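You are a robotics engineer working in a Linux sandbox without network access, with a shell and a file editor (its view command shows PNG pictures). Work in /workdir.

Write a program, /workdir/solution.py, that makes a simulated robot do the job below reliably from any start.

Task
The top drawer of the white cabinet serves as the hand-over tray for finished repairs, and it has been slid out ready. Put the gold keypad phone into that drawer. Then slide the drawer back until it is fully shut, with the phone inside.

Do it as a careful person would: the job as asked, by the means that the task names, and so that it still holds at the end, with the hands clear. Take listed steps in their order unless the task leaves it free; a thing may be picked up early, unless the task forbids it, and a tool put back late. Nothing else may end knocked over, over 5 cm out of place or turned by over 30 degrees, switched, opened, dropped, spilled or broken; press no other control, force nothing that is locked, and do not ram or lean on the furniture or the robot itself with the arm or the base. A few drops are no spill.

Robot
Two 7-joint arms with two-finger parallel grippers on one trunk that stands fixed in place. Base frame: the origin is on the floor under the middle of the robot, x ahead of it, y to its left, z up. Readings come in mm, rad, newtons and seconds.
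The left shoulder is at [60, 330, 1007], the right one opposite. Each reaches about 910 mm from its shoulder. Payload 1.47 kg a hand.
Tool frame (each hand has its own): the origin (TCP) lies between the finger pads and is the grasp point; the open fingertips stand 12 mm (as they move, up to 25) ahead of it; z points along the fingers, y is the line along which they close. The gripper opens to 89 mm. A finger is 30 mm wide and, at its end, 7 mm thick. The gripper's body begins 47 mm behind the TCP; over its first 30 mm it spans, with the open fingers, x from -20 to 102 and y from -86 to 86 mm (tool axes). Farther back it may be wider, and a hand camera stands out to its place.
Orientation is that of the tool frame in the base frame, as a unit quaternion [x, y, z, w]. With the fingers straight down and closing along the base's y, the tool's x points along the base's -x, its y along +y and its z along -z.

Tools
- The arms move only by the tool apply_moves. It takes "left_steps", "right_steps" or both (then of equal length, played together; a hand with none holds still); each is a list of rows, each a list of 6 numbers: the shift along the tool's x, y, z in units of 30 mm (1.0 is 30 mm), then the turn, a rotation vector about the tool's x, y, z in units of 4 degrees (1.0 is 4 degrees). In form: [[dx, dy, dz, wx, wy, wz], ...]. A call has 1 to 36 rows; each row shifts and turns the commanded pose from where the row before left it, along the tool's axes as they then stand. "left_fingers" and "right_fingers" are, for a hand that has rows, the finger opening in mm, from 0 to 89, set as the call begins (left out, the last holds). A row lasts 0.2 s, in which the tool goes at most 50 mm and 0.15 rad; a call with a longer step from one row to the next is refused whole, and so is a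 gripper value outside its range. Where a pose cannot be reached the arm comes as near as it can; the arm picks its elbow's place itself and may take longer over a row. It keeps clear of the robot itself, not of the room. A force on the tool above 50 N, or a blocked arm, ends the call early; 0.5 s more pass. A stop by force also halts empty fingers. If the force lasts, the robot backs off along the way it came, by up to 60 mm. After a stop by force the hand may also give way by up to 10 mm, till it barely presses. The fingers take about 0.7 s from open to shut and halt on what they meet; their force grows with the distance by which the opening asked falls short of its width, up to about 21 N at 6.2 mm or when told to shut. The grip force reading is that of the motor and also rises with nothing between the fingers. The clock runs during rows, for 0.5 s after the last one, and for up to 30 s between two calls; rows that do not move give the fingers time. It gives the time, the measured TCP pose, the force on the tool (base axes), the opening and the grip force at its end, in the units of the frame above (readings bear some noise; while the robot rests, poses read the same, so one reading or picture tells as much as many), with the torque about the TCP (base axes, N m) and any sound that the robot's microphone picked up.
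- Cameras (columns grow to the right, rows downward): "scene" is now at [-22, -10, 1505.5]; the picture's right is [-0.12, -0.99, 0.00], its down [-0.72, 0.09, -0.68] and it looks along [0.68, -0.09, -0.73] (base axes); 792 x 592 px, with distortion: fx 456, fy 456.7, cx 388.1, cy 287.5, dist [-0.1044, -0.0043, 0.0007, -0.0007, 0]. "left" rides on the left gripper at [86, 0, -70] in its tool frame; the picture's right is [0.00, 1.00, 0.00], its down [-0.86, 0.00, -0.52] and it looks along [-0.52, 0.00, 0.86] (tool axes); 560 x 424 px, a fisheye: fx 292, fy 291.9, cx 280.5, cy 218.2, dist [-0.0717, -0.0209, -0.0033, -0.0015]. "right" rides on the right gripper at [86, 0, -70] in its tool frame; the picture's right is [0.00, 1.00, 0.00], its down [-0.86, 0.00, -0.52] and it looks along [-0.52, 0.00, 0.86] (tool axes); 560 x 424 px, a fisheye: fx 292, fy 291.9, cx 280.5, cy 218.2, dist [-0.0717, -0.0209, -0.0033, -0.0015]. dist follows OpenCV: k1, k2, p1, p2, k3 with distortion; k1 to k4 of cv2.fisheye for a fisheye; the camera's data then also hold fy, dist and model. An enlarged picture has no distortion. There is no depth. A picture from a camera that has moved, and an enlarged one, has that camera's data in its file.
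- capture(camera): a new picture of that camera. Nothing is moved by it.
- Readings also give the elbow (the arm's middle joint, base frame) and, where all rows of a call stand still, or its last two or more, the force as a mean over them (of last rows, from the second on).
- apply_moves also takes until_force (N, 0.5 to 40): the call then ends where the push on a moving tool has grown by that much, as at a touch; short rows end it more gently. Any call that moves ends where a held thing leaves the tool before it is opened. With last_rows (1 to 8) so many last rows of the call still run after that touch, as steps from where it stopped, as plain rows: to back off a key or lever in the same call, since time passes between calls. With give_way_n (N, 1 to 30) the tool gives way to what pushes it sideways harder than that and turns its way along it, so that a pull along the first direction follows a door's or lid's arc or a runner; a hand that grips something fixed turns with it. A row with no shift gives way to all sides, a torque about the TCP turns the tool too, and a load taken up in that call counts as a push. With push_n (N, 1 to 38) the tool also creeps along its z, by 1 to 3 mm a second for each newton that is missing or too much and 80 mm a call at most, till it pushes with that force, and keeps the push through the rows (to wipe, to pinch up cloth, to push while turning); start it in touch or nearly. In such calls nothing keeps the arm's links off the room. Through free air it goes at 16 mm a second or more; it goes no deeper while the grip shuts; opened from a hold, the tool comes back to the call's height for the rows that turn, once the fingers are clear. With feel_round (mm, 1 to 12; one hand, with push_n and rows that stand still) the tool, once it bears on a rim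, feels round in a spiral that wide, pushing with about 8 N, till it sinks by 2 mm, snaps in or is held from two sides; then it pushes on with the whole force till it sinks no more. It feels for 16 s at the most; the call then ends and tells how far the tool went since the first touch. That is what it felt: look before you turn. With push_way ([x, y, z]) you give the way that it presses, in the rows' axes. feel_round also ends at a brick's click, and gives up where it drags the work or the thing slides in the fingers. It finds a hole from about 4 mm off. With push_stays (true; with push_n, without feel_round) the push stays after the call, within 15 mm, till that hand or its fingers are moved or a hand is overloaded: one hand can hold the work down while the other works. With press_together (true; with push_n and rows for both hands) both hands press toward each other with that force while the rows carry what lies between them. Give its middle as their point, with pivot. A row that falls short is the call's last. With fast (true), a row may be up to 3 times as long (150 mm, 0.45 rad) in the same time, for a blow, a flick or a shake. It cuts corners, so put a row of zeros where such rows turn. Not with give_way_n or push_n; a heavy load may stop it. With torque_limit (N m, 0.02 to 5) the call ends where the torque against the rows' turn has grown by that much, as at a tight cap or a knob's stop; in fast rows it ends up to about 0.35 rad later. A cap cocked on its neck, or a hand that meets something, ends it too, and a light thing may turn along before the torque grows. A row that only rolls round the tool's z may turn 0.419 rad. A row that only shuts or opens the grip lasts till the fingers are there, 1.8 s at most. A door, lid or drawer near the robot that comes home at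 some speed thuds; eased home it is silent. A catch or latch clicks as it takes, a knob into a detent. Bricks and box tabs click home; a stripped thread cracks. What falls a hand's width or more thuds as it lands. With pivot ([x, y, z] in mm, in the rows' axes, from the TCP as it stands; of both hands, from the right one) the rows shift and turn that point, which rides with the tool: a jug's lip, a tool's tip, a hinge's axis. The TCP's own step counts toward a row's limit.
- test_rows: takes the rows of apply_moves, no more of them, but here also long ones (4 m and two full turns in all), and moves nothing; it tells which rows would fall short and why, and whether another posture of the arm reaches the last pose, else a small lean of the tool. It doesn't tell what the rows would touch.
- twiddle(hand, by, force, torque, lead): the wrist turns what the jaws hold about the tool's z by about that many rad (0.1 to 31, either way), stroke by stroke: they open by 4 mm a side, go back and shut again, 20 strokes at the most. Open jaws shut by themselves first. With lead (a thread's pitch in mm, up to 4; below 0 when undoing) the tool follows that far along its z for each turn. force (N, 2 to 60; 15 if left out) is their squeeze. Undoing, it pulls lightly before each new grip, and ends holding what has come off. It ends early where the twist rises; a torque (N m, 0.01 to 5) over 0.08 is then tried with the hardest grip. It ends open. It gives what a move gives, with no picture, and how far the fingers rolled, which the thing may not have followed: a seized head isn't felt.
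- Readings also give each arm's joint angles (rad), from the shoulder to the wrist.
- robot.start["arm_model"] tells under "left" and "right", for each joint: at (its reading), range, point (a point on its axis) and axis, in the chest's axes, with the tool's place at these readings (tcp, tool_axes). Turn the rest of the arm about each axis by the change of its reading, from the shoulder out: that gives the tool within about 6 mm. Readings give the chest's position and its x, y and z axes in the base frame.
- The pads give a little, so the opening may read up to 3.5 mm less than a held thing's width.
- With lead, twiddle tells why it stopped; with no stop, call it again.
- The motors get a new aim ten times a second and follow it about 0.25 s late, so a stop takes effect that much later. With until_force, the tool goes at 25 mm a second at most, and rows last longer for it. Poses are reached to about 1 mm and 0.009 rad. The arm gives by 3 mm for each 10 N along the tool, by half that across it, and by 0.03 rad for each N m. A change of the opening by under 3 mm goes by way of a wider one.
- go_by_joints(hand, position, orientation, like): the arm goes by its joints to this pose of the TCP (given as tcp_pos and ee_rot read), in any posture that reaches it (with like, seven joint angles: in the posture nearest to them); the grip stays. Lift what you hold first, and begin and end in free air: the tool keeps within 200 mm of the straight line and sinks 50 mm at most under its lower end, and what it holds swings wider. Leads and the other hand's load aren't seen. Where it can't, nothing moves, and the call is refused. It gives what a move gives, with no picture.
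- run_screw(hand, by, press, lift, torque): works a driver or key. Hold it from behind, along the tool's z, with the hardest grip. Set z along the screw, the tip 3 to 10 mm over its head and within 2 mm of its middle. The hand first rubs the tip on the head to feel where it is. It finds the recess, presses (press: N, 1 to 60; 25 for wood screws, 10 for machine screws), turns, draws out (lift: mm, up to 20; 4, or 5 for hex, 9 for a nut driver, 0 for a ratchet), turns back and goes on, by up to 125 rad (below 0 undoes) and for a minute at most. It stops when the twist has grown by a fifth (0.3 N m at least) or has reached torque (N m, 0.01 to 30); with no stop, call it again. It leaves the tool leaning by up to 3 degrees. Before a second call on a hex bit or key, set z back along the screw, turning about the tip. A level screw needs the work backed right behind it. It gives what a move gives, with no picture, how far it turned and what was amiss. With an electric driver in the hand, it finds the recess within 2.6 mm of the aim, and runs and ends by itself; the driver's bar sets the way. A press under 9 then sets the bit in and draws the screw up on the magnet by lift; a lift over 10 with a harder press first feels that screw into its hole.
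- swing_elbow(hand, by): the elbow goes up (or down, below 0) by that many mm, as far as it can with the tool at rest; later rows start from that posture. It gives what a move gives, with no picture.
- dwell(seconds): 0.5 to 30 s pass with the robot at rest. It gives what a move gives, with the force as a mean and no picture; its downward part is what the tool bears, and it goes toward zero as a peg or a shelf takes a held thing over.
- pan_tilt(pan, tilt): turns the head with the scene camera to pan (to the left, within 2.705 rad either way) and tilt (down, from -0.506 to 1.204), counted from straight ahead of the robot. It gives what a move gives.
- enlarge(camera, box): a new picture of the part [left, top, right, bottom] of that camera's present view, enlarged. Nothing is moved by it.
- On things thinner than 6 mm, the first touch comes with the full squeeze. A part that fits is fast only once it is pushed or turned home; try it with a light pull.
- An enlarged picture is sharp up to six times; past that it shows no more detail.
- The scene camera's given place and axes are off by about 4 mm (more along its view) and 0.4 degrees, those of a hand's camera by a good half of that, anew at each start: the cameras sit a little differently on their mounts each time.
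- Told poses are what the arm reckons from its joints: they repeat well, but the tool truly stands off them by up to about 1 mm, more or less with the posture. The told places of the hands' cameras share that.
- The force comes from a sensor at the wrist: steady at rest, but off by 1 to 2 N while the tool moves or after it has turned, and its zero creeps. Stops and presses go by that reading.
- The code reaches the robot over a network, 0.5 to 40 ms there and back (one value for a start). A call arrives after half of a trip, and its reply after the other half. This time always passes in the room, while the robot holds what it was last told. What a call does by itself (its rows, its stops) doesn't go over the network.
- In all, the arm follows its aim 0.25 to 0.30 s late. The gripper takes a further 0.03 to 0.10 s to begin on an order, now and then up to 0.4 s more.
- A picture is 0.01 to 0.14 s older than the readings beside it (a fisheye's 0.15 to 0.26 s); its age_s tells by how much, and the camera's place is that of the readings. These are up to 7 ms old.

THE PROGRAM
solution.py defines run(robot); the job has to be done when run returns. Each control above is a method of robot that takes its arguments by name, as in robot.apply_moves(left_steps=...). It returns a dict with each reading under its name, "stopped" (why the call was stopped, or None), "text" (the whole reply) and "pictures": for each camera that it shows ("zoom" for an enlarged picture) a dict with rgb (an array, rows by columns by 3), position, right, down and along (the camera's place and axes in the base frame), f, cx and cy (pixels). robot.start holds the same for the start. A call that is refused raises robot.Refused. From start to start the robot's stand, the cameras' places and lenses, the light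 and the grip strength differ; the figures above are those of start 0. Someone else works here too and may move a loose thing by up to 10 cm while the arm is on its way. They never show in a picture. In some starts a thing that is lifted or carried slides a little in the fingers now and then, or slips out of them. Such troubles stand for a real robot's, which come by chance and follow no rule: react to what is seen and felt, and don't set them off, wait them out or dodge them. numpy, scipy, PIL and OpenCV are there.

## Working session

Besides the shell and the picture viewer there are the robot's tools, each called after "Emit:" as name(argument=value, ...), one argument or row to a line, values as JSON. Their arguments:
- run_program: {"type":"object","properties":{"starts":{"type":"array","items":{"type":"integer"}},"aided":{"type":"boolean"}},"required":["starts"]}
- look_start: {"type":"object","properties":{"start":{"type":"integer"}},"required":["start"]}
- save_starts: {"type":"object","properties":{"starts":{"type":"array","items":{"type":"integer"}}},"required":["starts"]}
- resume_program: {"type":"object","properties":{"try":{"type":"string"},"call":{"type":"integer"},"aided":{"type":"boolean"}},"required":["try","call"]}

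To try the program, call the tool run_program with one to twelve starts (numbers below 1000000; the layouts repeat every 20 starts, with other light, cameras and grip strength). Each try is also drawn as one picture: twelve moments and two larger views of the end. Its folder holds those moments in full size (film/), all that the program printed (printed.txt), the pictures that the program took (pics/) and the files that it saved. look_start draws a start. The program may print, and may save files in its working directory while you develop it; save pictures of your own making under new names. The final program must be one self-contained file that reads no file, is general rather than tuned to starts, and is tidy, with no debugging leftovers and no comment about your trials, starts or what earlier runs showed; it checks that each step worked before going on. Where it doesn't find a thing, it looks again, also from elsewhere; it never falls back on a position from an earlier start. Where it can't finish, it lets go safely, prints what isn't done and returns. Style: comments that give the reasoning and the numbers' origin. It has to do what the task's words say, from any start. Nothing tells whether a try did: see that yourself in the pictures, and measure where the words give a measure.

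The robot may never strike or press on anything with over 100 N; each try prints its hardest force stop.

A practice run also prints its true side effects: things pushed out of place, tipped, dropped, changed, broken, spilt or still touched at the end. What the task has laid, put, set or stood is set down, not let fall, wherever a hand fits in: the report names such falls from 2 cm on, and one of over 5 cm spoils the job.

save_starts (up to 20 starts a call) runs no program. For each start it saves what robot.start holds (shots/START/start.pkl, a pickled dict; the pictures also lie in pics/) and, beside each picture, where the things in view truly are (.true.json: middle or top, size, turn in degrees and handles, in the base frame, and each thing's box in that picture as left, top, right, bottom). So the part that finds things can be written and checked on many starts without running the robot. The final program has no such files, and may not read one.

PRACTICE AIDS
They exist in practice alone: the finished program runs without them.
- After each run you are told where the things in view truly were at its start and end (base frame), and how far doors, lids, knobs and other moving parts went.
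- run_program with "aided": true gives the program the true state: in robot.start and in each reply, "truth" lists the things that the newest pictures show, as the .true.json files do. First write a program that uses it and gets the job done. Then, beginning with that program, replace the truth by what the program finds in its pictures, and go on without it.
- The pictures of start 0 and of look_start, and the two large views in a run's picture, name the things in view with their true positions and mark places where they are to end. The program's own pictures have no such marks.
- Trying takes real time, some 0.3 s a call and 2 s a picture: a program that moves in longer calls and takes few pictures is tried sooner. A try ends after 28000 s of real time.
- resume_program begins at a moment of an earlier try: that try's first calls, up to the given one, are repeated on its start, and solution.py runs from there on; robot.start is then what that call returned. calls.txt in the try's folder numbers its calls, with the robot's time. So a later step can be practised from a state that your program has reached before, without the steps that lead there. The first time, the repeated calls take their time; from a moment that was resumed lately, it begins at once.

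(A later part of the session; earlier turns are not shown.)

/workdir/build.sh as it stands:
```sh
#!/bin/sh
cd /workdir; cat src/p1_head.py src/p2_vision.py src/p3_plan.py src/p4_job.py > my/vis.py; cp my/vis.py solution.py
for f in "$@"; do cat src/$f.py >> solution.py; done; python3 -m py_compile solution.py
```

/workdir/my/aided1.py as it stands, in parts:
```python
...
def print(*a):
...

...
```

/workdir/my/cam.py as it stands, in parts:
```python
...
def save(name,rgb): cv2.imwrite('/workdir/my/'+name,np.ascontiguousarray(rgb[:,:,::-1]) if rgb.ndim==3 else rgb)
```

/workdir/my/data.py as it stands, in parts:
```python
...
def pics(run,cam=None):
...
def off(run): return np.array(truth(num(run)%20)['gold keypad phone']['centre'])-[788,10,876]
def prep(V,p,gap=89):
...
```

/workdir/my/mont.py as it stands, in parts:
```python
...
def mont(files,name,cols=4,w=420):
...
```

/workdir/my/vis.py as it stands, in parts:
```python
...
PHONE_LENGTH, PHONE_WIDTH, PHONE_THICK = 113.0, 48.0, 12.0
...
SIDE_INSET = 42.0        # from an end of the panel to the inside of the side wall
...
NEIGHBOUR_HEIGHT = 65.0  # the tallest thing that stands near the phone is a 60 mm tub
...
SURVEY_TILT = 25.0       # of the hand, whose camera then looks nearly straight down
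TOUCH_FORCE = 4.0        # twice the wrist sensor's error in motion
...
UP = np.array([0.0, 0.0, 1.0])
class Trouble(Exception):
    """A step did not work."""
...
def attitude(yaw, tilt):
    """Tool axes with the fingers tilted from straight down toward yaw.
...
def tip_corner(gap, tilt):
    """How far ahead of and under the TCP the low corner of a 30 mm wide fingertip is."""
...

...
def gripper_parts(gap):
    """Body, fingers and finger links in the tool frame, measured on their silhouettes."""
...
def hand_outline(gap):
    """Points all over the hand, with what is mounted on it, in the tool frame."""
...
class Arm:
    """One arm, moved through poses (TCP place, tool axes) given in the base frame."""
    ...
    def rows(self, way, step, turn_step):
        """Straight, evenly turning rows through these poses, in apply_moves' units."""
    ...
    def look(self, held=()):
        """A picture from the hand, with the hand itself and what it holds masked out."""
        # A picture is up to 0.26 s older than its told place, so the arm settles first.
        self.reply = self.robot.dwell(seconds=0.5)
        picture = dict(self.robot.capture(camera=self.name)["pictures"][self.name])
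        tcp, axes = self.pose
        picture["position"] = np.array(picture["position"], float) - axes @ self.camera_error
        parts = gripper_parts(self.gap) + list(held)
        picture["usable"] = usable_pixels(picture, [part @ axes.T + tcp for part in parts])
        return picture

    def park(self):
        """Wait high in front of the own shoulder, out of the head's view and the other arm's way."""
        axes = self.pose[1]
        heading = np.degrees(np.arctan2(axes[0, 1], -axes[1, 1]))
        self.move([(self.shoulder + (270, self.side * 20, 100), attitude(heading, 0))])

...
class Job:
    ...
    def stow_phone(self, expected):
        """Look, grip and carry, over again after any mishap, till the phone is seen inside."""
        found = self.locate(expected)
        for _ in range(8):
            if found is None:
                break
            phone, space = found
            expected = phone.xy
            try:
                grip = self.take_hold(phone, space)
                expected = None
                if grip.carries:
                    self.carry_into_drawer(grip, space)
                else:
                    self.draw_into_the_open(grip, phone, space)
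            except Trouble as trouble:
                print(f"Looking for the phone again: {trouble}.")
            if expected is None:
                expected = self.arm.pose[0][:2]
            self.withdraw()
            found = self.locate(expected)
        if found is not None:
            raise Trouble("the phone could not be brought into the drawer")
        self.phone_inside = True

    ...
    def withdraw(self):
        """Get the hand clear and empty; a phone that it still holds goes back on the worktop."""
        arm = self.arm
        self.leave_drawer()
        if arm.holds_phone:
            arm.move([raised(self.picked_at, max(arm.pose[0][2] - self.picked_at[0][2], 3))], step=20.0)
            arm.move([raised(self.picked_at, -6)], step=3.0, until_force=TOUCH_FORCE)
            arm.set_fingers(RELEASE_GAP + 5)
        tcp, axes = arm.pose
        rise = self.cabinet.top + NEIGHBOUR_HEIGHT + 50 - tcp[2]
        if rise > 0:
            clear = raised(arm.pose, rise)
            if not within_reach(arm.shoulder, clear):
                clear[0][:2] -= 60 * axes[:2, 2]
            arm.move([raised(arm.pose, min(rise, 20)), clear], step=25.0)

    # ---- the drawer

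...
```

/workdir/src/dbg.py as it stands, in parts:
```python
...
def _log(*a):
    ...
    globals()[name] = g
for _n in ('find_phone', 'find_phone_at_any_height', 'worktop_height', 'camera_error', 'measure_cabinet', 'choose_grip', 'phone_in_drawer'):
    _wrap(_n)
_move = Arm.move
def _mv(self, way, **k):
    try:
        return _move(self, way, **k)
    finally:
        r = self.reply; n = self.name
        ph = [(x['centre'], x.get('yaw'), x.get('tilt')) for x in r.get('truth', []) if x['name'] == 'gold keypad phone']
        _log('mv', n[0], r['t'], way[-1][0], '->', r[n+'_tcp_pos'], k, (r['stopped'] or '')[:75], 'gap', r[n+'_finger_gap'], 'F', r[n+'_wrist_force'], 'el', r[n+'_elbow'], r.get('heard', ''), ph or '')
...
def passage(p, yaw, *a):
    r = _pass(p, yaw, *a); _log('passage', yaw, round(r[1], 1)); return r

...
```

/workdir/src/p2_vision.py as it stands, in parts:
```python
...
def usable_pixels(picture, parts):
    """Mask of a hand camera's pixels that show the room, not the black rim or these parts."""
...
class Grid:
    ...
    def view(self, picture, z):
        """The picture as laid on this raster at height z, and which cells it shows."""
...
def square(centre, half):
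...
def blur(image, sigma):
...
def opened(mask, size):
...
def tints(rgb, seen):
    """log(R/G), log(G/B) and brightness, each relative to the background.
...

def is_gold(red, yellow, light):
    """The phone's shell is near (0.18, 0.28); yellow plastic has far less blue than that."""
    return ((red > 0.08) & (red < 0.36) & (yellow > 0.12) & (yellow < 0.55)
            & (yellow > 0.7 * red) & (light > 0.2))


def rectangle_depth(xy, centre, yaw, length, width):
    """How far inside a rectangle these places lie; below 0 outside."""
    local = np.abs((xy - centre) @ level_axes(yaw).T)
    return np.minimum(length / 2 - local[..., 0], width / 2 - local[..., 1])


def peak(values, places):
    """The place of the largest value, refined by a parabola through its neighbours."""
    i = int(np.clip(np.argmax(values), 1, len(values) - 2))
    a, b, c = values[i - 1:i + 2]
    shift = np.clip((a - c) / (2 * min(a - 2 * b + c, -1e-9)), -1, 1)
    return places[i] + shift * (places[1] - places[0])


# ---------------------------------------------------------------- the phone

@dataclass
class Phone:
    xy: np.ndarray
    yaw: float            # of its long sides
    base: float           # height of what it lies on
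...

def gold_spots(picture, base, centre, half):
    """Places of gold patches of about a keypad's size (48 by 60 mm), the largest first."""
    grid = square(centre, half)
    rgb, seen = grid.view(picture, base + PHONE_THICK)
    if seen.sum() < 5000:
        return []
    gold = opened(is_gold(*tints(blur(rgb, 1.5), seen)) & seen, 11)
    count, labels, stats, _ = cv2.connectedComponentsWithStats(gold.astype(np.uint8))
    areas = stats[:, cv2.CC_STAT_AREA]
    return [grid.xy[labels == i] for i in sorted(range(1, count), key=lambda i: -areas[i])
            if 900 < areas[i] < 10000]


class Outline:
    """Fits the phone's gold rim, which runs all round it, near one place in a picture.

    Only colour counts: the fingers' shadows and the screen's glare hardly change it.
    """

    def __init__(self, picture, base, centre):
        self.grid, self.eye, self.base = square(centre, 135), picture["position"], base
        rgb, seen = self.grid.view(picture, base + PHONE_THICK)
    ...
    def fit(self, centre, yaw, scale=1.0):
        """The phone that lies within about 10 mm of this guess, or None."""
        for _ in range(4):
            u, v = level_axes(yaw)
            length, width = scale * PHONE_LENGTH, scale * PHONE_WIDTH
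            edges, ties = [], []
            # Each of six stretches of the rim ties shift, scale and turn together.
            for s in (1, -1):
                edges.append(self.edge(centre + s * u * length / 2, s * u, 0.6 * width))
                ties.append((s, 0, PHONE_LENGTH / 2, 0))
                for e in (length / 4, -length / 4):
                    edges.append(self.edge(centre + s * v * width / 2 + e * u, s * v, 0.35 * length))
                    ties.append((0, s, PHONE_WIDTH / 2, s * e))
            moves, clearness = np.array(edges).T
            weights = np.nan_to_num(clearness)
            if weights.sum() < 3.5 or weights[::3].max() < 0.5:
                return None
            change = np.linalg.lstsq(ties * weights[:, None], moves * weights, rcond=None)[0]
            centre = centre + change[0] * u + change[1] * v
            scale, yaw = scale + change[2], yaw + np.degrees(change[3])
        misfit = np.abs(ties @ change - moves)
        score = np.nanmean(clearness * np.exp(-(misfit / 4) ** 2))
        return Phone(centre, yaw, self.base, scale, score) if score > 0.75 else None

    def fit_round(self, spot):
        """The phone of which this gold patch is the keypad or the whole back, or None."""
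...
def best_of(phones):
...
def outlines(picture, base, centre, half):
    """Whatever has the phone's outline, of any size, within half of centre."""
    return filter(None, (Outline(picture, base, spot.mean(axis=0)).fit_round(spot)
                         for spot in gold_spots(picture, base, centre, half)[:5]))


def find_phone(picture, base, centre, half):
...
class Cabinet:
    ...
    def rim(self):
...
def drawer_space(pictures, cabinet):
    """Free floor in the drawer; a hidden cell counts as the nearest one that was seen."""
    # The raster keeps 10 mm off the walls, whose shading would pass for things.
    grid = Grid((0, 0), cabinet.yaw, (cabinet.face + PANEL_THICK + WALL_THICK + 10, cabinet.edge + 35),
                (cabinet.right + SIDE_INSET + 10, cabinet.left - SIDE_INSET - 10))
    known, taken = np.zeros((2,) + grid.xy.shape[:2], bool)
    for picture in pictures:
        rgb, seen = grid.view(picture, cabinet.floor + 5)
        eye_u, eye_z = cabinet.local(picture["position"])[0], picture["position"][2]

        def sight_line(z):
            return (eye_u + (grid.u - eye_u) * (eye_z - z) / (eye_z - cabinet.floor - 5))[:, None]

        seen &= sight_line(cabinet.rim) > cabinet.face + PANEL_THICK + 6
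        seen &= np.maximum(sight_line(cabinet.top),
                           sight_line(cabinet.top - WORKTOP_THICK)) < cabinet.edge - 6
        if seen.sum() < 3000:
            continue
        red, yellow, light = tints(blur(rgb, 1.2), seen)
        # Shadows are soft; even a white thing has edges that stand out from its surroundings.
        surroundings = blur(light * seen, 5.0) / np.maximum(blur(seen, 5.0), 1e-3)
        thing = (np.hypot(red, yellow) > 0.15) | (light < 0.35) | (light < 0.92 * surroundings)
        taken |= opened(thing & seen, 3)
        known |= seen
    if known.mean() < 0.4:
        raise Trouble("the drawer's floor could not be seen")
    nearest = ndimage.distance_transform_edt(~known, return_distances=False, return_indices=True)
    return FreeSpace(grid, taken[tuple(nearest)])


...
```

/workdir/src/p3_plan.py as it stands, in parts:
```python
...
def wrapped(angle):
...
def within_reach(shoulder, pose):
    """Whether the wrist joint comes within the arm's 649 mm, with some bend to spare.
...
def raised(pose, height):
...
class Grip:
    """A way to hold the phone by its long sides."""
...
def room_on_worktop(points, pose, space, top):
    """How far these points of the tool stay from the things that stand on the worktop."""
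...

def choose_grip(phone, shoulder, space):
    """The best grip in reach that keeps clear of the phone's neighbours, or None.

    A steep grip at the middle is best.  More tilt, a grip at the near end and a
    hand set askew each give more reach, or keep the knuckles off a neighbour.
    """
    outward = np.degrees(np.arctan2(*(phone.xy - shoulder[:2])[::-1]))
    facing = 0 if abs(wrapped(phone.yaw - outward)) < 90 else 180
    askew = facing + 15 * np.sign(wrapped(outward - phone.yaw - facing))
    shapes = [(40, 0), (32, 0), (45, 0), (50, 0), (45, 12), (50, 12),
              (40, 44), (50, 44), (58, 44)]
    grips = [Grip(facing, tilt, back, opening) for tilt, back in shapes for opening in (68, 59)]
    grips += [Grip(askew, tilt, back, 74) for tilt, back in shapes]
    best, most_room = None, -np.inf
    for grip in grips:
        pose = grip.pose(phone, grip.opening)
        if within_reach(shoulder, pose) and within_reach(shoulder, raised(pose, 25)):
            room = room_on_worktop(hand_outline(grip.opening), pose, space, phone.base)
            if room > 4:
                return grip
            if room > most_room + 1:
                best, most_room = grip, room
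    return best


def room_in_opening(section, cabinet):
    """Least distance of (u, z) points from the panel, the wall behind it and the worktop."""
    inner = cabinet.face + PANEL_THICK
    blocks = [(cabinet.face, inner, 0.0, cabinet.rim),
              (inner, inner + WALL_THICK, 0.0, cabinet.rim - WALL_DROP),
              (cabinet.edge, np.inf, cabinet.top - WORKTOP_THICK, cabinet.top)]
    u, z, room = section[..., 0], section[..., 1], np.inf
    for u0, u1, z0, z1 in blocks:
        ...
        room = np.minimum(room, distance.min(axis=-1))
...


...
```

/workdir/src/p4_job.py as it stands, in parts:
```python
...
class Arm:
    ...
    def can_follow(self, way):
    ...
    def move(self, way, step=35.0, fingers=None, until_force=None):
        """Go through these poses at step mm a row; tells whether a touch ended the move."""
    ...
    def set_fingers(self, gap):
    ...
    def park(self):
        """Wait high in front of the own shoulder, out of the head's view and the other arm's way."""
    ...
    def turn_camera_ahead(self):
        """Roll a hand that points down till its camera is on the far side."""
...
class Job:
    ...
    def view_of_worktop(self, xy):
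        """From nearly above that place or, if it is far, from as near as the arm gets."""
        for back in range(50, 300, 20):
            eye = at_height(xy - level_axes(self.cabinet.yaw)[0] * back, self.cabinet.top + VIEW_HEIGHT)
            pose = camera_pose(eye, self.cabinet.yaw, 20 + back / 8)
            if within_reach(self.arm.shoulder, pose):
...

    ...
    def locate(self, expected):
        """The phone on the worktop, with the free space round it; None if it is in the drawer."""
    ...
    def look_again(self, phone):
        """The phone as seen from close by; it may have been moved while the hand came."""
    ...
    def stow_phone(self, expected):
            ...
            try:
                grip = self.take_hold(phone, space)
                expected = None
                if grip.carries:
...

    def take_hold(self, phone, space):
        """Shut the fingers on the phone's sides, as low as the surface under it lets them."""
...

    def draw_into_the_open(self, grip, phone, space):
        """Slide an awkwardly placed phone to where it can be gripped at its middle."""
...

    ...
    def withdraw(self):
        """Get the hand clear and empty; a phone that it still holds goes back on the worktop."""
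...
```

View /workdir/my/a.png

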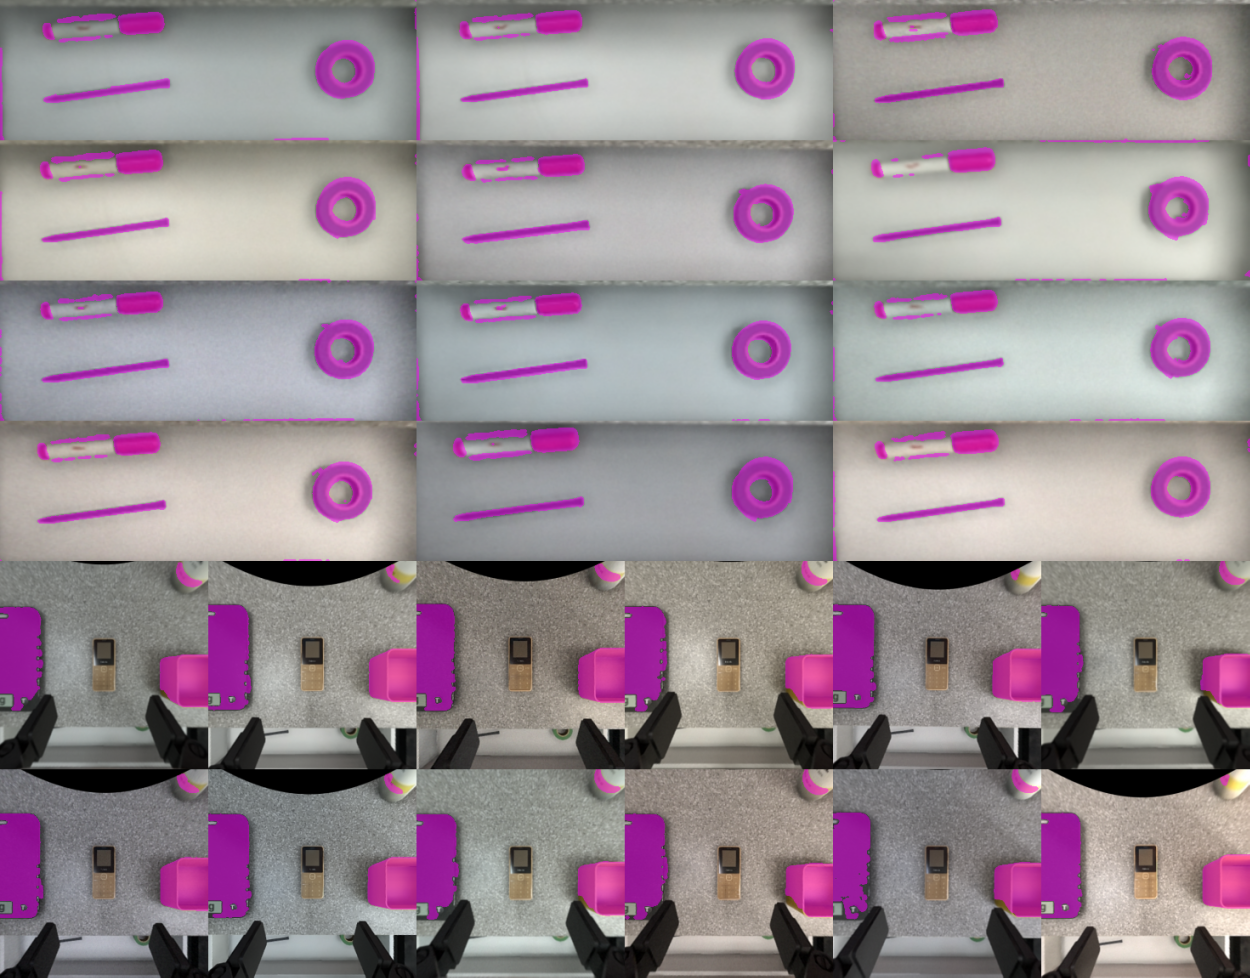

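```bash
cd /workdir && python3 - <<'E'
p='src/p2_vision.py'; s=open(p).read()
s=s.replace("keeps 10 mm off","keeps 15 mm off").replace("WALL_THICK + 10, cabinet.edge + 35","WALL_THICK + 15, cabinet.edge + 35").replace("SIDE_INSET + 10, cabinet.left - SIDE_INSET - 10","SIDE_INSET + 15, cabinet.left - SIDE_INSET - 15")
open(p,'w').write(s)

p='src/p3_plan.py'; s=open(p).read()
a=s.index('def choose_grip'); b=s.index('def room_in_opening')
s=s[:a]+'''def possible_grips(phone, shoulder, space):
    """The grips in reach, best first; those that keep clear of the phone's neighbours lead.

    A steep grip at the middle is best.  More tilt, a grip at the near end and a
    hand set askew each give more reach, or keep the knuckles off a neighbour.
    """
    outward = np.degrees(np.arctan2(*(phone.xy - shoulder[:2])[::-1]))
    facing = 0 if abs(wrapped(phone.yaw - outward)) < 90 else 180
    askew = facing + 15 * np.sign(wrapped(outward - phone.yaw - facing))
    shapes = [(40, 0), (32, 0), (45, 0), (50, 0), (45, 12), (50, 12),
              (40, 44), (50, 44), (58, 44)]
    grips = [Grip(facing, tilt, back, opening) for tilt, back in shapes for opening in (68, 59)]
    grips += [Grip(askew, tilt, back, 74) for tilt, back in shapes]

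    def crowding(grip):
        pose = grip.pose(phone, grip.opening)
        return -min(round(room_on_worktop(hand_outline(grip.opening), pose, space, phone.base)), 4)

    return sorted((grip for grip in grips if within_reach(shoulder, grip.pose(phone, grip.opening))),
                  key=crowding)


def way_to_phone(grip, phone, shoulder):
    """Poses over all its neighbours, just over the phone, and down beside it."""
    pose = grip.pose(phone, grip.opening)
    above = raised(pose, NEIGHBOUR_HEIGHT + 10)
    for _ in range(10):
        if not within_reach(shoulder, above):
            above[0][:2] -= 8 * above[1][:2, 2]
    return [above, raised(pose, PHONE_THICK + 12), pose]


'''+s[b:]
open(p,'w').write(s)

p='src/p4_job.py'; s=open(p).read()
s=s.replace("for back in range(50, 300, 20)","for back in range(70, 300, 20)").replace("20 + back / 8","17 + back / 8")
a=s.index('    def take_hold'); b=s.index('    def draw_into_the_open')
s=s[:a]+'''    def choose_grip(self, phone, space):
        """The best grip that the arm's joints allow; with none, the other arm takes over."""
        for grip in possible_grips(phone, self.arm.shoulder, space):
            if self.arm.can_follow(way_to_phone(grip, phone, self.arm.shoulder)):
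                return grip
        if possible_grips(phone, self.other.shoulder, space):
            self.arm.park()
            self.arm, self.other = self.other, self.arm
            self.arm.turn_camera_ahead()
        raise Trouble("the phone is out of that hand's reach")

    def take_hold(self, grip, phone):
        """Shut the fingers on the phone's sides, as low as the worktop lets them."""
        arm = self.arm
        arm.move(way_to_phone(grip, phone, arm.shoulder)[:1], fingers=grip.opening)
        phone = self.look_again(phone)
        if arm.move(way_to_phone(grip, phone, arm.shoulder)[1:2], until_force=TOUCH_FORCE + 1):
            raise Trouble("the hand met something on its way down to the phone")
        phone = self.look_again(phone)

        # The camera tells the worktop's height to about 4 mm; allow four times that.
        aim = grip.pose(phone, grip.opening)
        if not arm.move([raised(aim, -16)], step=3.0, until_force=TOUCH_FORCE):
            raise Trouble("the fingers found no surface beside the phone")
        early = arm.pose[0][2] - aim[0][2]
        if early > 16:
            raise Trouble("a finger came down on something")
        self.look_again(phone)

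        # The tips move ahead as they shut; rise by just that much.
        advance = tip_corner(PHONE_WIDTH, grip.tilt)[1] - tip_corner(grip.opening, grip.tilt)[1]
        arm.move([raised(aim, early + advance)])
        arm.set_fingers(0)
        if not arm.holds_phone:
            arm.set_fingers(grip.opening)
            raise Trouble("the fingers did not shut on the phone's sides")
        self.picked_at = arm.pose
        # So it was the worktop that they touched, and its height corrects the camera's.
        self.cabinet.top += early
        arm.camera_error -= early * UP @ attitude(0, SURVEY_TILT)

'''+s[b:]
s=s.replace('''                grip = self.take_hold(phone, space)
''','''                grip = self.choose_grip(phone, space)
                self.take_hold(grip, phone)
''')
open(p,'w').write(s)
p='src/dbg.py'; s=open(p).read()
s=s.replace("'choose_grip', ","")
s=s.replace("_log('passage', yaw, round(r[1], 1)); ","abs(yaw) == 52 and _log('passage', yaw, round(r[1], 1)); ")
s+='''
_cg = Job.choose_grip
def _cg2(self, *a):
    r = _cg(self, *a); _log('choose_grip', r); return r
Job.choose_grip = _cg2
'''
open(p,'w').write(s)
E
cat > src/shove.py <<'E'

# ---- practice-only: put the phone in awkward places, then let the job recover
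class _Done(Exception): pass
def _true(job):
    t = {x['name']: x for x in job.robot.capture(camera='scene').get('truth', [])}
    return {k[:12]: (np.round(t[k]['centre']).tolist(), t[k].get('yaw')) for k in ('gold keypad phone', 'yellow dead cell tub', 'parcel scale') if k in t}
_stow = Job.stow_phone
def _stow2(self, expected):
    home = np.array(self.locate(expected)[0].xy); at = home
    lower = Job.lower
    for dx, dy, yaw in CASES:
        try:
            ph, sp = self.locate(at); arm = self.arm
            ph.yaw = wrapped(2 * ph.yaw) / 2
            g = Grip(0, 58, 44, 59) if dx > 25 or abs(dy) > 60 else Grip(0, 45, 0, 68)
            self.take_hold(g, ph)
            end = g.pose(Phone(home + (dx, dy), yaw, self.cabinet.top), PHONE_WIDTH)
            arm.move([raised(arm.pose, 2), raised(end, 2)], step=12.0)
            self.picked_at = end
        except Trouble as t:
            _log('SHOVE trouble', t); self.picked_at = self.arm.pose
        self.withdraw(); self.arm.move([self.view_of_worktop(home - (200, 0))])
        _log('CASE', (dx, dy, yaw), _true(self))
        def stop(self, way): raise _Done()
        Job.lower = stop
        try:
            _stow(self, home); _log('RESULT in the drawer'); return
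        except _Done:
            g = Grip(0, 40, 0, 68); back = g.pose(Phone(home - (30, 0), 0, self.cabinet.top), PHONE_WIDTH)
            tilt = np.degrees(np.arcsin(self.arm.pose[1][2, 0]))
            self.picked_at = (np.append(back[0][:2], self.picked_at[0][2]), attitude(0, tilt)); at = home - (30, 0)
            self.withdraw(); self.arm.move([self.view_of_worktop(home - (200, 0))])
            _log('RESULT ok', _true(self))
        finally:
            Job.lower = lower
    _stow(self, at)
Job.stow_phone = _stow2
E
echo "
CASES = [(-95, 0, 0), (0, 95, 0), (0, -85, 0), (95, 0, 0), (70, -70, 0), (70, 70, 10), (-60, 0, 45), (-60, 0, -60), (-50, -80, 15), (-50, 85, -15)]" > src/cases.py; ./build.sh dbg shove cases
```

```text
(no output)
```

Emit:
run_program(
  starts=[20,25],
  aided=true,
)

```text
start 20: the program ran to its end; ended at 257 s after 296 calls; force stops 0; side effects: none; picture: runs/009_start20/film.png
truly, at the start (base frame, mm): gold keypad phone middle [788.0, 10.0, 876.0], turned -90.0 degrees; top spares cabinet drawer inside top [736.0, 40.0, 728.0], turned -90.0 degrees; top spares cabinet drawer middle [672.0, 40.0, 744.0], slid to 200.0 (shut 0.0, open 445.0); insulating tape middle [600.0, -120.0, 738.0], turned -90.0 degrees; yellow dead cell tub middle [760.0, -175.0, 900.0], turned -90.0 degrees; phone end key middle [779.0, -5.0, 882.0], slid to -0.0 (shut 0.0, open 1.0); parcel scale tare button middle [714.0, 175.0, 889.0], slid to -0.0 (shut 0.0, open 2.0); nylon pry stick middle [576.0, 160.0, 731.0], turned -82.0 degrees
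truly, at the end (base frame, mm): gold keypad phone middle [742.0, 29.0, 876.0], turned -96.0 degrees; top spares cabinet drawer inside top [736.0, 40.0, 728.0], turned -90.0 degrees; top spares cabinet drawer middle [672.0, 40.0, 744.0], slid to 200.0 (shut 0.0, open 445.0); phone hash key middle [692.0, 19.0, 882.0], slid to -0.0 (shut 0.0, open 1.0); phone zero key middle [693.0, 34.0, 882.0], slid to -0.0 (shut 0.0, open 1.0); phone star key middle [695.0, 48.0, 882.0], slid to -0.0 (shut 0.0, open 1.0); phone nine key middle [701.0, 18.0, 882.0], slid to -0.0 (shut 0.0, open 1.0); phone eight key middle [703.0, 33.0, 882.0], slid to -0.0 (shut 0.0, open 1.0); phone seven key middle [704.0, 48.0, 882.0], slid to -0.0 (shut 0.0, open 1.0); phone six key middle [710.0, 18.0, 882.0], slid to -0.0 (shut 0.0, open 1.0); phone five key middle [712.0, 32.0, 882.0], slid to -0.0 (shut 0.0, open 1.0); phone four key middle [713.0, 47.0, 882.0], slid to -0.0 (shut 0.0, open 1.0); phone three key middle [719.0, 17.0, 882.0], slid to -0.0 (shut 0.0, open 1.0); phone two key middle [721.0, 31.0, 882.0], slid to -0.0 (shut 0.0, open 1.0); phone one key middle [722.0, 46.0, 882.0], slid to -0.0 (shut 0.0, open 1.0); phone end key middle [732.0, 15.0, 882.0], slid to -0.0 (shut 0.0, open 1.0)
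truly, parts that move: top spares cabinet drawer slides from 0 (shut) to 445 (open) mm: 200 at the start, 200 to 200 on the way, 200 at the end; phone end key slides from 0 (shut) to 1 (open) mm: -0 at the start, -0 to -0 on the way, -0 at the end; parcel scale tare button slides from 0 (shut) to 2 (open) mm: -0 at the start, -0 to -0 on the way, -0 at the end; phone star key slides from 0 (shut) to 1 (open) mm: -0 at the start, -0 to -0 on the way, -0 at the end; phone zero key slides from 0 (shut) to 1 (open) mm: -0 at the start, -0 to -0 on the way, -0 at the end; phone hash key slides from 0 (shut) to 1 (open) mm: -0 at the start, -0 to -0 on the way, -0 at the end; phone seven key slides from 0 (shut) to 1 (open) mm: -0 at the start, -0 to -0 on the way, -0 at the end; phone eight key slides from 0 (shut) to 1 (open) mm: -0 at the start, -0 to -0 on the way, -0 at the end
Looking for the phone again: the phone is no longer where it was seen.
Looking for the phone again: the phone is no longer where it was seen.
Looking for the phone again: the phone is no longer where it was seen.
Looking for the phone again: the phone is no longer where it was seen.
Looking for the phone again: the phone is no longer where it was seen.
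Looking for the phone again: the phone is no longer where it was seen.
Looking for the phone again: the phone is no longer where it was seen.
Not done: the phone is not in the drawer, and the drawer is not shut (the phone could not be brought into the drawer).

start 25: the program ran to its end; ended at 801 s after 648 calls; force stops 0; side effects: none; picture: runs/009_start25/film.png
truly, at the start (base frame, mm): gold keypad phone middle [738.0, -40.0, 876.0], turned -90.0 degrees; top spares cabinet drawer inside top [686.0, -10.0, 728.0], turned -90.0 degrees; top spares cabinet drawer middle [622.0, -10.0, 744.0], slid to 200.0 (shut 0.0, open 445.0); parcel scale tare button middle [664.0, 125.0, 889.0], slid to -0.0 (shut 0.0, open 2.0); nylon pry stick middle [526.0, 110.0, 731.0], turned -82.0 degrees; marker pen middle [600.0, 110.0, 737.0], turned -85.0 degrees; yellow dead cell tub middle [710.0, -225.0, 900.0], turned -90.0 degrees; phone call key middle [729.0, -25.0, 882.0], slid to -0.0 (shut 0.0, open 1.0); parcel scale middle [750.0, 180.0, 879.0], turned -90.0 degrees; phone ok key middle [729.0, -40.0, 882.0], slid to -0.0 (shut 0.0, open 1.0); insulating tape middle [550.0, -170.0, 738.0], turned -90.0 degrees; phone end key middle [729.0, -55.0, 882.0], slid to -0.0 (shut 0.0, open 1.0)
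truly, at the end (base frame, mm): gold keypad phone middle [754.0, -32.0, 734.0], turned -37.0 degrees; top spares cabinet drawer middle [822.0, -10.0, 744.0], slid to -0.0 (shut 0.0, open 445.0); parcel scale tare button middle [662.0, 131.0, 889.0], slid to -0.0 (shut 0.0, open 2.0); phone star key middle [713.0, -63.0, 740.0], slid to -0.0 (shut 0.0, open 1.0); phone seven key middle [719.0, -55.0, 740.0], slid to -0.0 (shut 0.0, open 1.0); phone four key middle [724.0, -48.0, 740.0], slid to -0.0 (shut 0.0, open 1.0); phone one key middle [730.0, -41.0, 740.0], slid to -0.0 (shut 0.0, open 1.0); phone zero key middle [725.0, -71.0, 740.0], slid to -0.0 (shut 0.0, open 1.0); phone eight key middle [731.0, -64.0, 740.0], slid to -0.0 (shut 0.0, open 1.0); phone call key middle [737.0, -30.0, 740.0], slid to -0.0 (shut 0.0, open 1.0); phone five key middle [736.0, -57.0, 740.0], slid to -0.0 (shut 0.0, open 1.0); phone two key middle [741.0, -49.0, 740.0], slid to -0.0 (shut 0.0, open 1.0); phone hash key middle [737.0, -80.0, 740.0], slid to -0.0 (shut 0.0, open 1.0); phone nine key middle [742.0, -73.0, 740.0], slid to -0.0 (shut 0.0, open 1.0); phone ok key middle [749.0, -39.0, 740.0], slid to -0.0 (shut 0.0, open 1.0); phone six key middle [748.0, -65.0, 740.0], slid to -0.0 (shut 0.0, open 1.0)
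truly, parts that move: top spares cabinet drawer slides from 0 (shut) to 445 (open) mm: 200 at the start, -0 to 200 on the way, -0 at the end; parcel scale tare button slides from 0 (shut) to 2 (open) mm: -0 at the start, -0 to -0 on the way, -0 at the end; phone call key slides from 0 (shut) to 1 (open) mm: -0 at the start, -0 to -0 on the way, -0 at the end; phone ok key slides from 0 (shut) to 1 (open) mm: -0 at the start, -0 to -0 on the way, -0 at the end; phone end key slides from 0 (shut) to 1 (open) mm: -0 at the start, -0 to -0 on the way, -0 at the end; phone zero key slides from 0 (shut) to 1 (open) mm: -0 at the start, -0 to -0 on the way, -0 at the end; phone star key slides from 0 (shut) to 1 (open) mm: -0 at the start, -0 to -0 on the way, -0 at the end; phone hash key slides from 0 (shut) to 1 (open) mm: -0 at the start, -0 to -0 on the way, -0 at the end
Looking for the phone again: stopped in row 12 (right hand): the held thing left the tool; the commanded pose is now the measured one.
Looking for the phone again: stopped in row 3 (right hand): the held thing left the tool; the commanded pose is now the measured one.
Looking for the phone again: stopped in row 3 (right hand): the held thing left the tool; the commanded pose is now the measured one.
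Done: the phone lies in the top drawer, and the drawer is shut.
```

```bash
cd /workdir; for r in runs/009*; do echo $r; grep -E 'CASE|RESULT|SHOVE|choose_grip|LOOK|passage' $r/log.txt | sed "s/\.0\b//g; s/'gold keypad '/P/; s/'yellow dead '/T/; s/'parcel scale'/S/; s/choose_grip Grip//" | cut -c1-170; done
```

```text
runs/009_start20
CASE (-95, 0, 0) {P: ([694, 9, 876], -91)}
(turn=0, tilt=40, back=0, opening=68)
passage -52 9.6
RESULT ok {P: ([759, 10, 876], -90)}
CASE (0, 95, 0) {P: ([790, 105, 876], -90)}
(turn=0, tilt=58, back=44, opening=68)
(turn=0, tilt=50, back=0, opening=68)
LOOK_AGAIN None
(turn=0, tilt=50, back=12, opening=68)
LOOK_AGAIN None
(turn=0, tilt=50, back=0, opening=68)
LOOK_AGAIN None
(turn=0, tilt=50, back=0, opening=68)
LOOK_AGAIN None
(turn=0, tilt=50, back=12, opening=68)
LOOK_AGAIN None
(turn=0, tilt=50, back=0, opening=68)
LOOK_AGAIN None
(turn=0, tilt=50, back=0, opening=68)
LOOK_AGAIN None
runs/009_start25
CASE (-95, 0, 0) {P: ([644, -38, 876], -88)}
(turn=0, tilt=40, back=0, opening=68)
passage 52 9.5
RESULT ok {P: ([707, -39, 876], -90)}
CASE (0, 95, 0) {P: ([739, 57, 876], -90)}
(turn=(15), tilt=50, back=44, opening=74)
(turn=0, tilt=40, back=0, opening=68)
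passage 52 9.5
RESULT ok {P: ([709, -38, 876], -90)}
CASE (0, -85, 0) {P: ([740, -121, 876], -87)}
(turn=0, tilt=58, back=44, opening=59)
(turn=0, tilt=40, back=0, opening=68)
passage 52 9.5
RESULT ok {P: ([706, -37, 876], -90)}
CASE (95, 0, 0) {P: ([833, -37, 876], -90), T: ([714, -234, 900], -88)}
(turn=0, tilt=40, back=0, opening=68)
passage 52 9.5
RESULT ok {P: ([707, -37, 876], -89)}
CASE (70, -70, 0) {P: ([809, -107, 876], -90), T: ([717, -245, 900], -89)}
(turn=0, tilt=40, back=0, opening=68)
passage 52 9.5
RESULT ok {P: ([706, -38, 876], -90)}
CASE (70, 70, 10) {P: ([805, 32, 876], -81), T: ([717, -245, 900], -89)}
(turn=0, tilt=40, back=0, opening=68)
passage 52 9.5
RESULT ok {P: ([704, -37, 876], -89)}
CASE (-60, 0, 45) {P: ([677, -39, 876], -44)}
(turn=0, tilt=40, back=0, opening=68)
passage 52 9.5
RESULT ok {P: ([707, -37, 876], -90)}
CASE (-60, 0, -60) {P: ([677, -37, 876], -148)}
(turn=0, tilt=40, back=0, opening=68)
passage 52 9.5
(turn=0, tilt=40, back=0, opening=68)
passage 52 9.5
RESULT ok {P: ([709, -38, 876], -90)}
CASE (-50, -80, 15) {P: ([690, -116, 876], -72)}
(turn=0, tilt=45, back=12, opening=68)
passage 52 9.5
RESULT ok {P: ([724, -38, 876], -90)}
CASE (-50, 85, -15) {P: ([694, 45, 876], -105)}
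(turn=0, tilt=50, back=44, opening=68)
(turn=0, tilt=40, back=0, opening=68)
passage 52 9.5
(turn=0, tilt=40, back=0, opening=68)
passage 52 9.5
RESULT ok {P: ([707, -39, 876], -89)}
(turn=0, tilt=40, back=0, opening=68)
passage 52 9.5
(turn=0, tilt=40, back=0, opening=68)
passage 52 9.5
```

```bash
cd /workdir; grep -B7 -m1 LOOK runs/009_start20/log.txt | sed 's/ el \[[^]]*\]//; s/\([0-9]\.[0-9][0-9]\)[0-9]*/\1/g' | cut -c1-170; grep -B1 'left the tool' runs/009_start25/log.txt | cut -c1-100; cd my; python3 - <<'E'
import glob
from mont import *
f=sorted(glob.glob('/workdir/runs/009_start20/pics/*.png'))
mont(f[-5:-1],'a.png',4,380)
E
```

```text
find_phone Phone(xy=array([743.9,  28.1]), yaw=(354.30), base=(875.21), scale=(1.02), score=(0.99))
choose_grip Grip(turn=0, tilt=50, back=0, opening=68)
mv l 147.3 [736.1  28.9 973.9] -> [736.2, 30.0, 973.6] {'fingers': 68}  gap 67.9 F [0.3, 0.0, 0.0]  [([742.0, 29.0, 876.0], -96.0, 90)]
find_phone Phone(xy=array([738.8,  28. ]), yaw=(354.67), base=(875.21), scale=(1.00), score=(0.99))
mv l 151.0 [731.   28.7 922.9] -> [731.2, 28.2, 923.2] {'until_force': 5.0}  gap 67.9 F [0.1, 0.1, 0.1]  [([742.0, 29.0, 876.0], -96.0, 90)]
find_phone Phone(xy=array([739. ,  28.2]), yaw=(354.23), base=(875.21), scale=(0.99), score=(0.99))
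mv l 155.2 [731.2  29.  882.9] -> [730.8, 28.2, 893.4] {'step': 3.0, 'until_force': 4.0} stopped in row 13 (left hand): the force on the tool changed by as much as  gap 6
LOOK_AGAIN None
mv r 519.2 [677.  -35.8 912.6] -> [676.9, -35.7, 912.3] {'step': 8.0}  gap 47.9 F [0.0, 0.5, -1.6] e
mv r 522.0 [526.5 -34.7 912.3] -> [593.8, -36.7, 912.8] {'step': 20.0} stopped in row 12 (right hand
--
passage 52.0 9.5
mv r 680.6 [687.2 -13.4 913.3] -> [686.8, -13.4, 913.4] {'step': 8.0} stopped in row 3 (right hand):
--
passage 52.0 9.5
mv r 732.5 [704.9 -38.9 913.1] -> [704.9, -38.9, 912.6] {'step': 8.0} stopped in row 3 (right hand):
```

View /workdir/my/a.png

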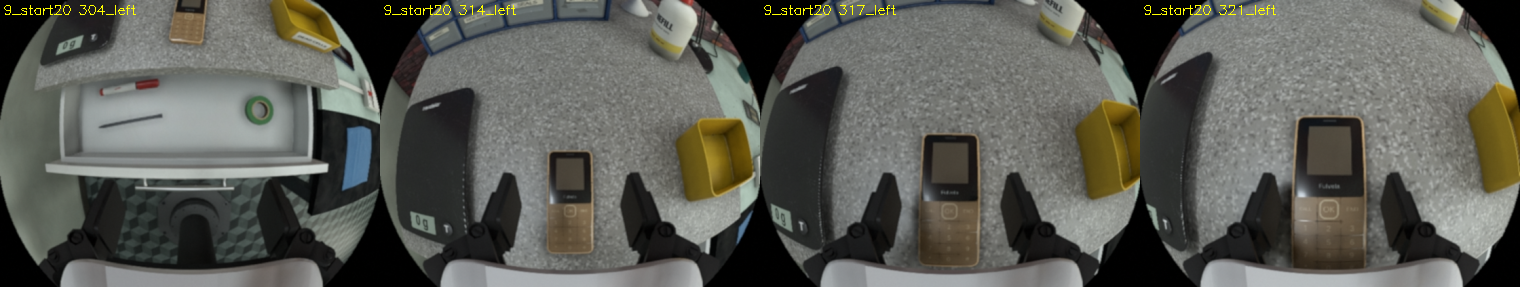

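```bash
cd /workdir; sed -n '/^30[0-9]\|^31[0-3]/p' runs/009_start20/calls.txt | cut -c1-200 | head -5; tail -22 runs/009_start20/calls.txt | cut -c1-130 | head -14; grep -A22 'CASE (0, 95' runs/009_start20/log.txt | grep '^mv' | sed 's/\[(\[.*//; s/stopped in row[^g]*changed by as much as w*/STOP/; s/ F \[[^]]*\]//; s/\] -> \[[^]]*\]/]/' | cut -c1-150
```

```text
275 240.6 s test_rows
276 240.6 s test_rows
277 240.6 s test_rows
278 240.6 s test_rows
279 240.6 s test_rows
280 240.6 s test_rows
281 240.7 s test_rows
282 242.7 s apply_moves
283 243.8 s dwell
284 243.8 s capture
285 246.4 s apply_moves
286 247.4 s dwell
287 247.4 s capture
288 250.5 s apply_moves
mv l 113.8 [ 671.    10.1 1029.9] {'fingers': 89}  gap 88.9 el [215.9, 249.0, 1247.1]  
mv l 116.6 [ 514.3   10.9 1030.5] {'fingers': 89}  gap 88.9 el [105.2, 294.0, 1298.9]  
mv l 118.9 [467.   11.1 973.7] {'fingers': 89}  gap 88.9 el [74.0, 306.9, 1302.9]  
mv l 122.2 [ 671.8  159.7 1029.9] {'fingers': 89}  gap 88.9 el [173.2, 295.9, 1280.0]  
mv l 125.0 [734.5 105.3 968.1] {'fingers': 68}  gap 67.9 el [202.9, 198.0, 1231.9]  
mv l 128.7 [734.  103.9 917.1] {'until_force': 5.0}  gap 67.9 el [204.0, 122.1, 1162.8]  
mv l 132.1 [733.9 103.8 877.1] {'step': 3.0, 'until_force': 4.0} STOP gap 67.9 el [205.1, 107.9, 1142.1]  
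mv l 133.9 [733.9 103.8 900.1] {}  gap 67.9 el [205.1, 108.9, 1144.0]  
mv l 135.3 [733.7 104.4 900.5] {'fingers': 0}  gap 48.0 el [206.9, 113.0, 1146.9]  
mv l 137.7 [683.6  35.6 904. ] {'step': 12.0}  gap 48.0 el [164.9, 79.9, 1129.8]  
mv l 138.4 [683.6  35.6 903.8] {'step': 20.0}  gap 48.0 el [164.9, 79.9, 1129.8]  
```

```bash
cd /workdir && python3 - <<'E'
p='src/p2_vision.py'; s=open(p).read()
s=s.replace('''            if weights.sum() < 3.5 or weights[::3].max() < 0.5:
                return None
            change = np.linalg.lstsq(ties * weights[:, None], moves * weights, rcond=None)[0]
''','''            if weights.sum() < 2.5 or weights[::3].max() < 0.5:
                return None
            # With one end and half the sides hidden, the damping leaves the turn as it was.
            weighted = np.transpose(ties) * weights
            change = np.linalg.solve(weighted @ ties + np.diag([0.01, 0.01, 100, 300]), weighted @ moves)
''')
s=s.replace('''        score = np.nanmean(clearness * np.exp(-(misfit / 4) ** 2))
''','''        # A hidden stretch speaks neither for nor against the fit.
        score = np.nan_to_num(clearness * np.exp(-(misfit / 4) ** 2), nan=0.7).mean()
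''')
open(p,'w').write(s)
p='src/p4_job.py'; s=open(p).read()
s=s.replace('''        picture["position"] = np.array(picture["position"], float) - axes @ self.camera_error
        parts = gripper_parts(self.gap) + list(held)
        picture["usable"] = usable_pixels(picture, [part @ axes.T + tcp for part in parts])
''','''        parts = gripper_parts(self.gap) + list(held)
        picture["usable"] = usable_pixels(picture, [part @ axes.T + tcp for part in parts])
        picture["position"] = np.array(picture["position"], float) - axes @ self.camera_error
''')
s=s.replace('''            raise Trouble("a finger came down on something")
        self.look_again(phone)
''','''            raise Trouble("a finger came down on something")
''')
s=s.replace('''        # So it was the worktop that they touched, and its height corrects the camera's.
        self.cabinet.top += early
        arm.camera_error -= early * UP @ attitude(0, SURVEY_TILT)
''','''        if grip.carries:
            # Out in the open it was the worktop that they touched; that corrects the camera.
            self.cabinet.top += early
            arm.camera_error -= early * UP @ attitude(0, SURVEY_TILT)
''')
s=s.replace('''            arm.move([raised(arm.pose, min(rise, 20)), clear], step=25.0)
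''','''            arm.move([raised(arm.pose, min(rise, 20)), clear], step=25.0)
        arm.lift_elbow()
''')
s=s.replace('''    def park(self):''','''    def lift_elbow(self):
        """A flat reach lets the elbow sink inward, where the joints have little travel left."""
        if self.side * (self.reply[self.name + "_elbow"][1] - self.shoulder[1]) < -100:
            self.reply = self.robot.swing_elbow(hand=self.name, by=150)

    def park(self):''')
open(p,'w').write(s)
p='src/dbg.py'; s=open(p).read()
s=s.replace("        ph = [(x['centre']","""        for x in r.get('truth', []):
            if x['name'] in ('yellow dead cell tub', 'parcel scale', 'insulating tape', 'marker pen', 'nylon pry stick'):
                c = np.array(x['centre']); o = _seen.setdefault(x['name'], c)
                if np.abs(c - o).max() > 1.5: _log('MOVED', x['name'], c - o, 'before', r['t']); _seen[x['name']] = c
        ph = [(x['centre']""").replace("_move = Arm.move","_move = Arm.move; _seen = {}")
s+='''
def _cf(self, way):
    t = self.robot.test_rows(**{self.name + "_steps": self.rows(way, 100.0, 25.0)})['text']
    if 'fall short' in t: _log('CANNOT', t[:300])
    return 'fall short' not in t
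Arm.can_follow = _cf
_le = Arm.lift_elbow
def _le2(self):
    e = self.reply[self.name + '_elbow']; _le(self)
    if e != self.reply[self.name + '_elbow']: _log('ELBOW', e, self.reply[self.name + '_elbow'], self.reply['stopped'])
Arm.lift_elbow = _le2
'''
open(p,'w').write(s)
E
./build.sh dbg shove cases; cd my; python3 - <<'E'
from data import *
import vis as V
for p in pics('009_start20','hand'):
    if np.abs(p['position']-(719,10,1130)).max()<9:
        prep(V,p); sp=V.gold_spots(p,870,p['position'],300)
        if abs(sp[0].mean(0)[1]-105)<20:
            print([(s.mean(0).round(),len(s),cv2.minAreaRect(s.astype(np.float32))[1]) for s in sp],list(V.outlines(p,870,p['position'],300)))
            O=V.Outline(p,870,sp[0].mean(0)); w=np.nan_to_num(O.warmth*400,nan=60)[::-1,::-1].astype(np.uint8)
            save('a.png',np.hstack([p['rgb'],cv2.resize(np.dstack([w]*3),(424,424))]))
E
```

```text
Traceback (most recent call last):
  File "<stdin>", line 6, in <module>
IndexError: list index out of range
```

View /workdir/my/a.png

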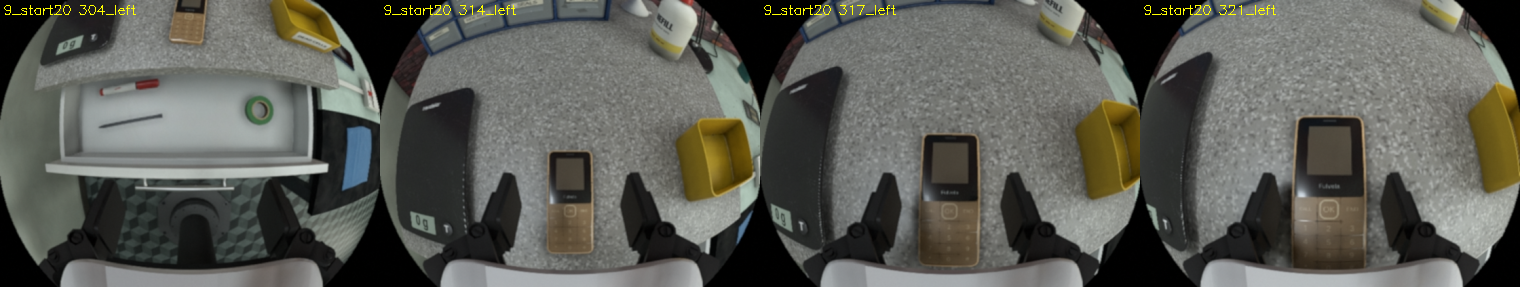

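```bash
cd /workdir/my; python3 - <<'E'
from data import *
import vis as V
for p in pics('009_start20','hand'):
    if np.abs(p['position']-(719,10,1130)).max()<9:
        prep(V,p); sp=V.gold_spots(p,870,p['position'],300)
        if not sp:
            O=V.Outline(p,870,(790,105)); w=np.nan_to_num(O.warmth*400,nan=60)[::-1,::-1].astype(np.uint8); print(O.fit(np.array([790,105.]),0))
            save('a.png',np.hstack([p['rgb'],cv2.resize(np.dstack([w]*3),(424,424))]))
E
```

```text
Phone(xy=array([790.08986206, 104.42736311]), yaw=np.float64(0.2015699062477877), base=870, scale=np.float64(0.9904519044801305), score=np.float64(0.9994808768313966))
```

View /workdir/my/a.png

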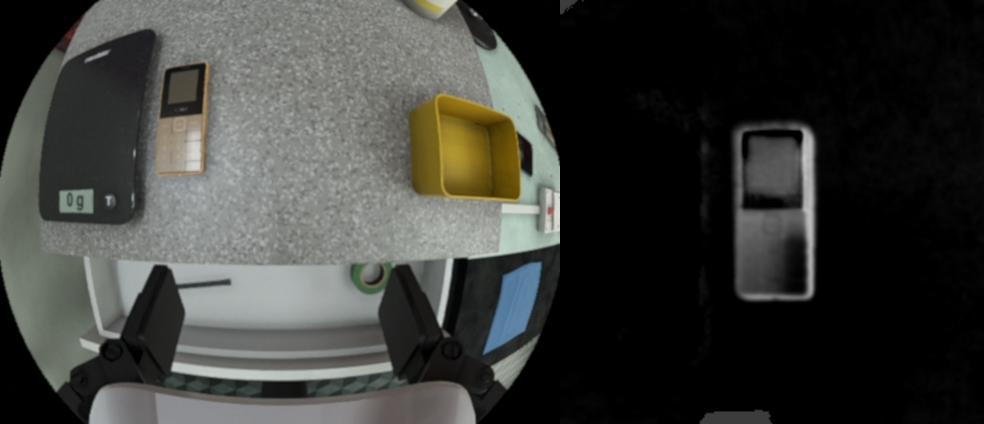

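```bash
cd /workdir && python3 - <<'E'
p='src/p2_vision.py'; s=open(p).read()
a=s.index('def gold_spots'); b=s.index('class Outline')
s=s[:a]+'''def is_gold(red, yellow, light):
    """The phone's shell is near (0.18, 0.28); yellow plastic has far less blue than that."""
    return ((red > 0.08) & (red < 0.36) & (yellow > 0.12) & (yellow < 0.55)
            & (yellow > 0.7 * red) & (light > 0.2))


def is_rimmed(red, yellow, light):
    """Within a faintly gold line: glare can whiten the keypad, but not the rounded rim."""
    line = (red > 0.03) & (red + yellow > 0.12) & (yellow < 0.55) & (light > 0.1)
    return ndimage.binary_fill_holes(ndimage.binary_closing(line, iterations=3))


def gold_spots(picture, base, centre, half, test=is_gold):
    """Places of gold patches, from a third of a keypad to a whole phone, the largest first."""
    grid = square(centre, half)
    rgb, seen = grid.view(picture, base + PHONE_THICK)
    if seen.sum() < 5000:
        return []
    gold = opened(test(*tints(blur(rgb, 1.2), seen)) & seen, 11)
    count, labels, stats, _ = cv2.connectedComponentsWithStats(gold.astype(np.uint8))
    areas = stats[:, cv2.CC_STAT_AREA]
    return [grid.xy[labels == i] for i in sorted(range(1, count), key=lambda i: -areas[i])
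            if 900 < areas[i] < 10000]


'''+s[b:]
a=s.index('def is_gold'); b=s.index('def rectangle_depth')
s=s[:a]+s[b:]
s=s.replace('''    return filter(None, (Outline(picture, base, spot.mean(axis=0)).fit_round(spot)
                         for spot in gold_spots(picture, base, centre, half)[:5]))
''','''    return filter(None, (Outline(picture, base, spot.mean(axis=0)).fit_round(spot)
                         for test in (is_gold, is_rimmed)
                         for spot in gold_spots(picture, base, centre, half, test)[:4]))
''')
open(p,'w').write(s)
E
./build.sh dbg shove cases; cd my; cat > t7.py <<'E'
from data import *
import vis as V,sys,time
n=a=b=0; t=time.time()
for run in sys.argv[1:]:
  for p in pics(run,'hand'):
    if p['position'][2]<1110: continue
    prep(V,p); R=[]
    for test in (V.is_gold,V.is_rimmed):
        R.append(V.best_of([V.Outline(p,870,s.mean(0)).fit_round(s) for s in V.gold_spots(p,870,p['position'],300,test)[:4]]))
    R=[r if r and abs(r.scale-1)<.1 else None for r in R]
    n+=1; a+=bool(R[0]); b+=bool(R[1])
    if R[0] and R[1] and (np.linalg.norm(R[0].xy-R[1].xy)>3 or abs(V.wrapped(2*(R[0].yaw-R[1].yaw)))>6): print('differ',p['position'].round(),[(r.xy.round(),round(r.yaw),round(r.score,2)) for r in R])
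    if not any(R) and p['position'][0]>600+off(run)[0]: print('none',p['position'].round())
print(n,a,b,(time.time()-t)/n)
E
python3 t7.py 009_start20 009_start25
```

```text
57 50 52 0.19167801371791907
```

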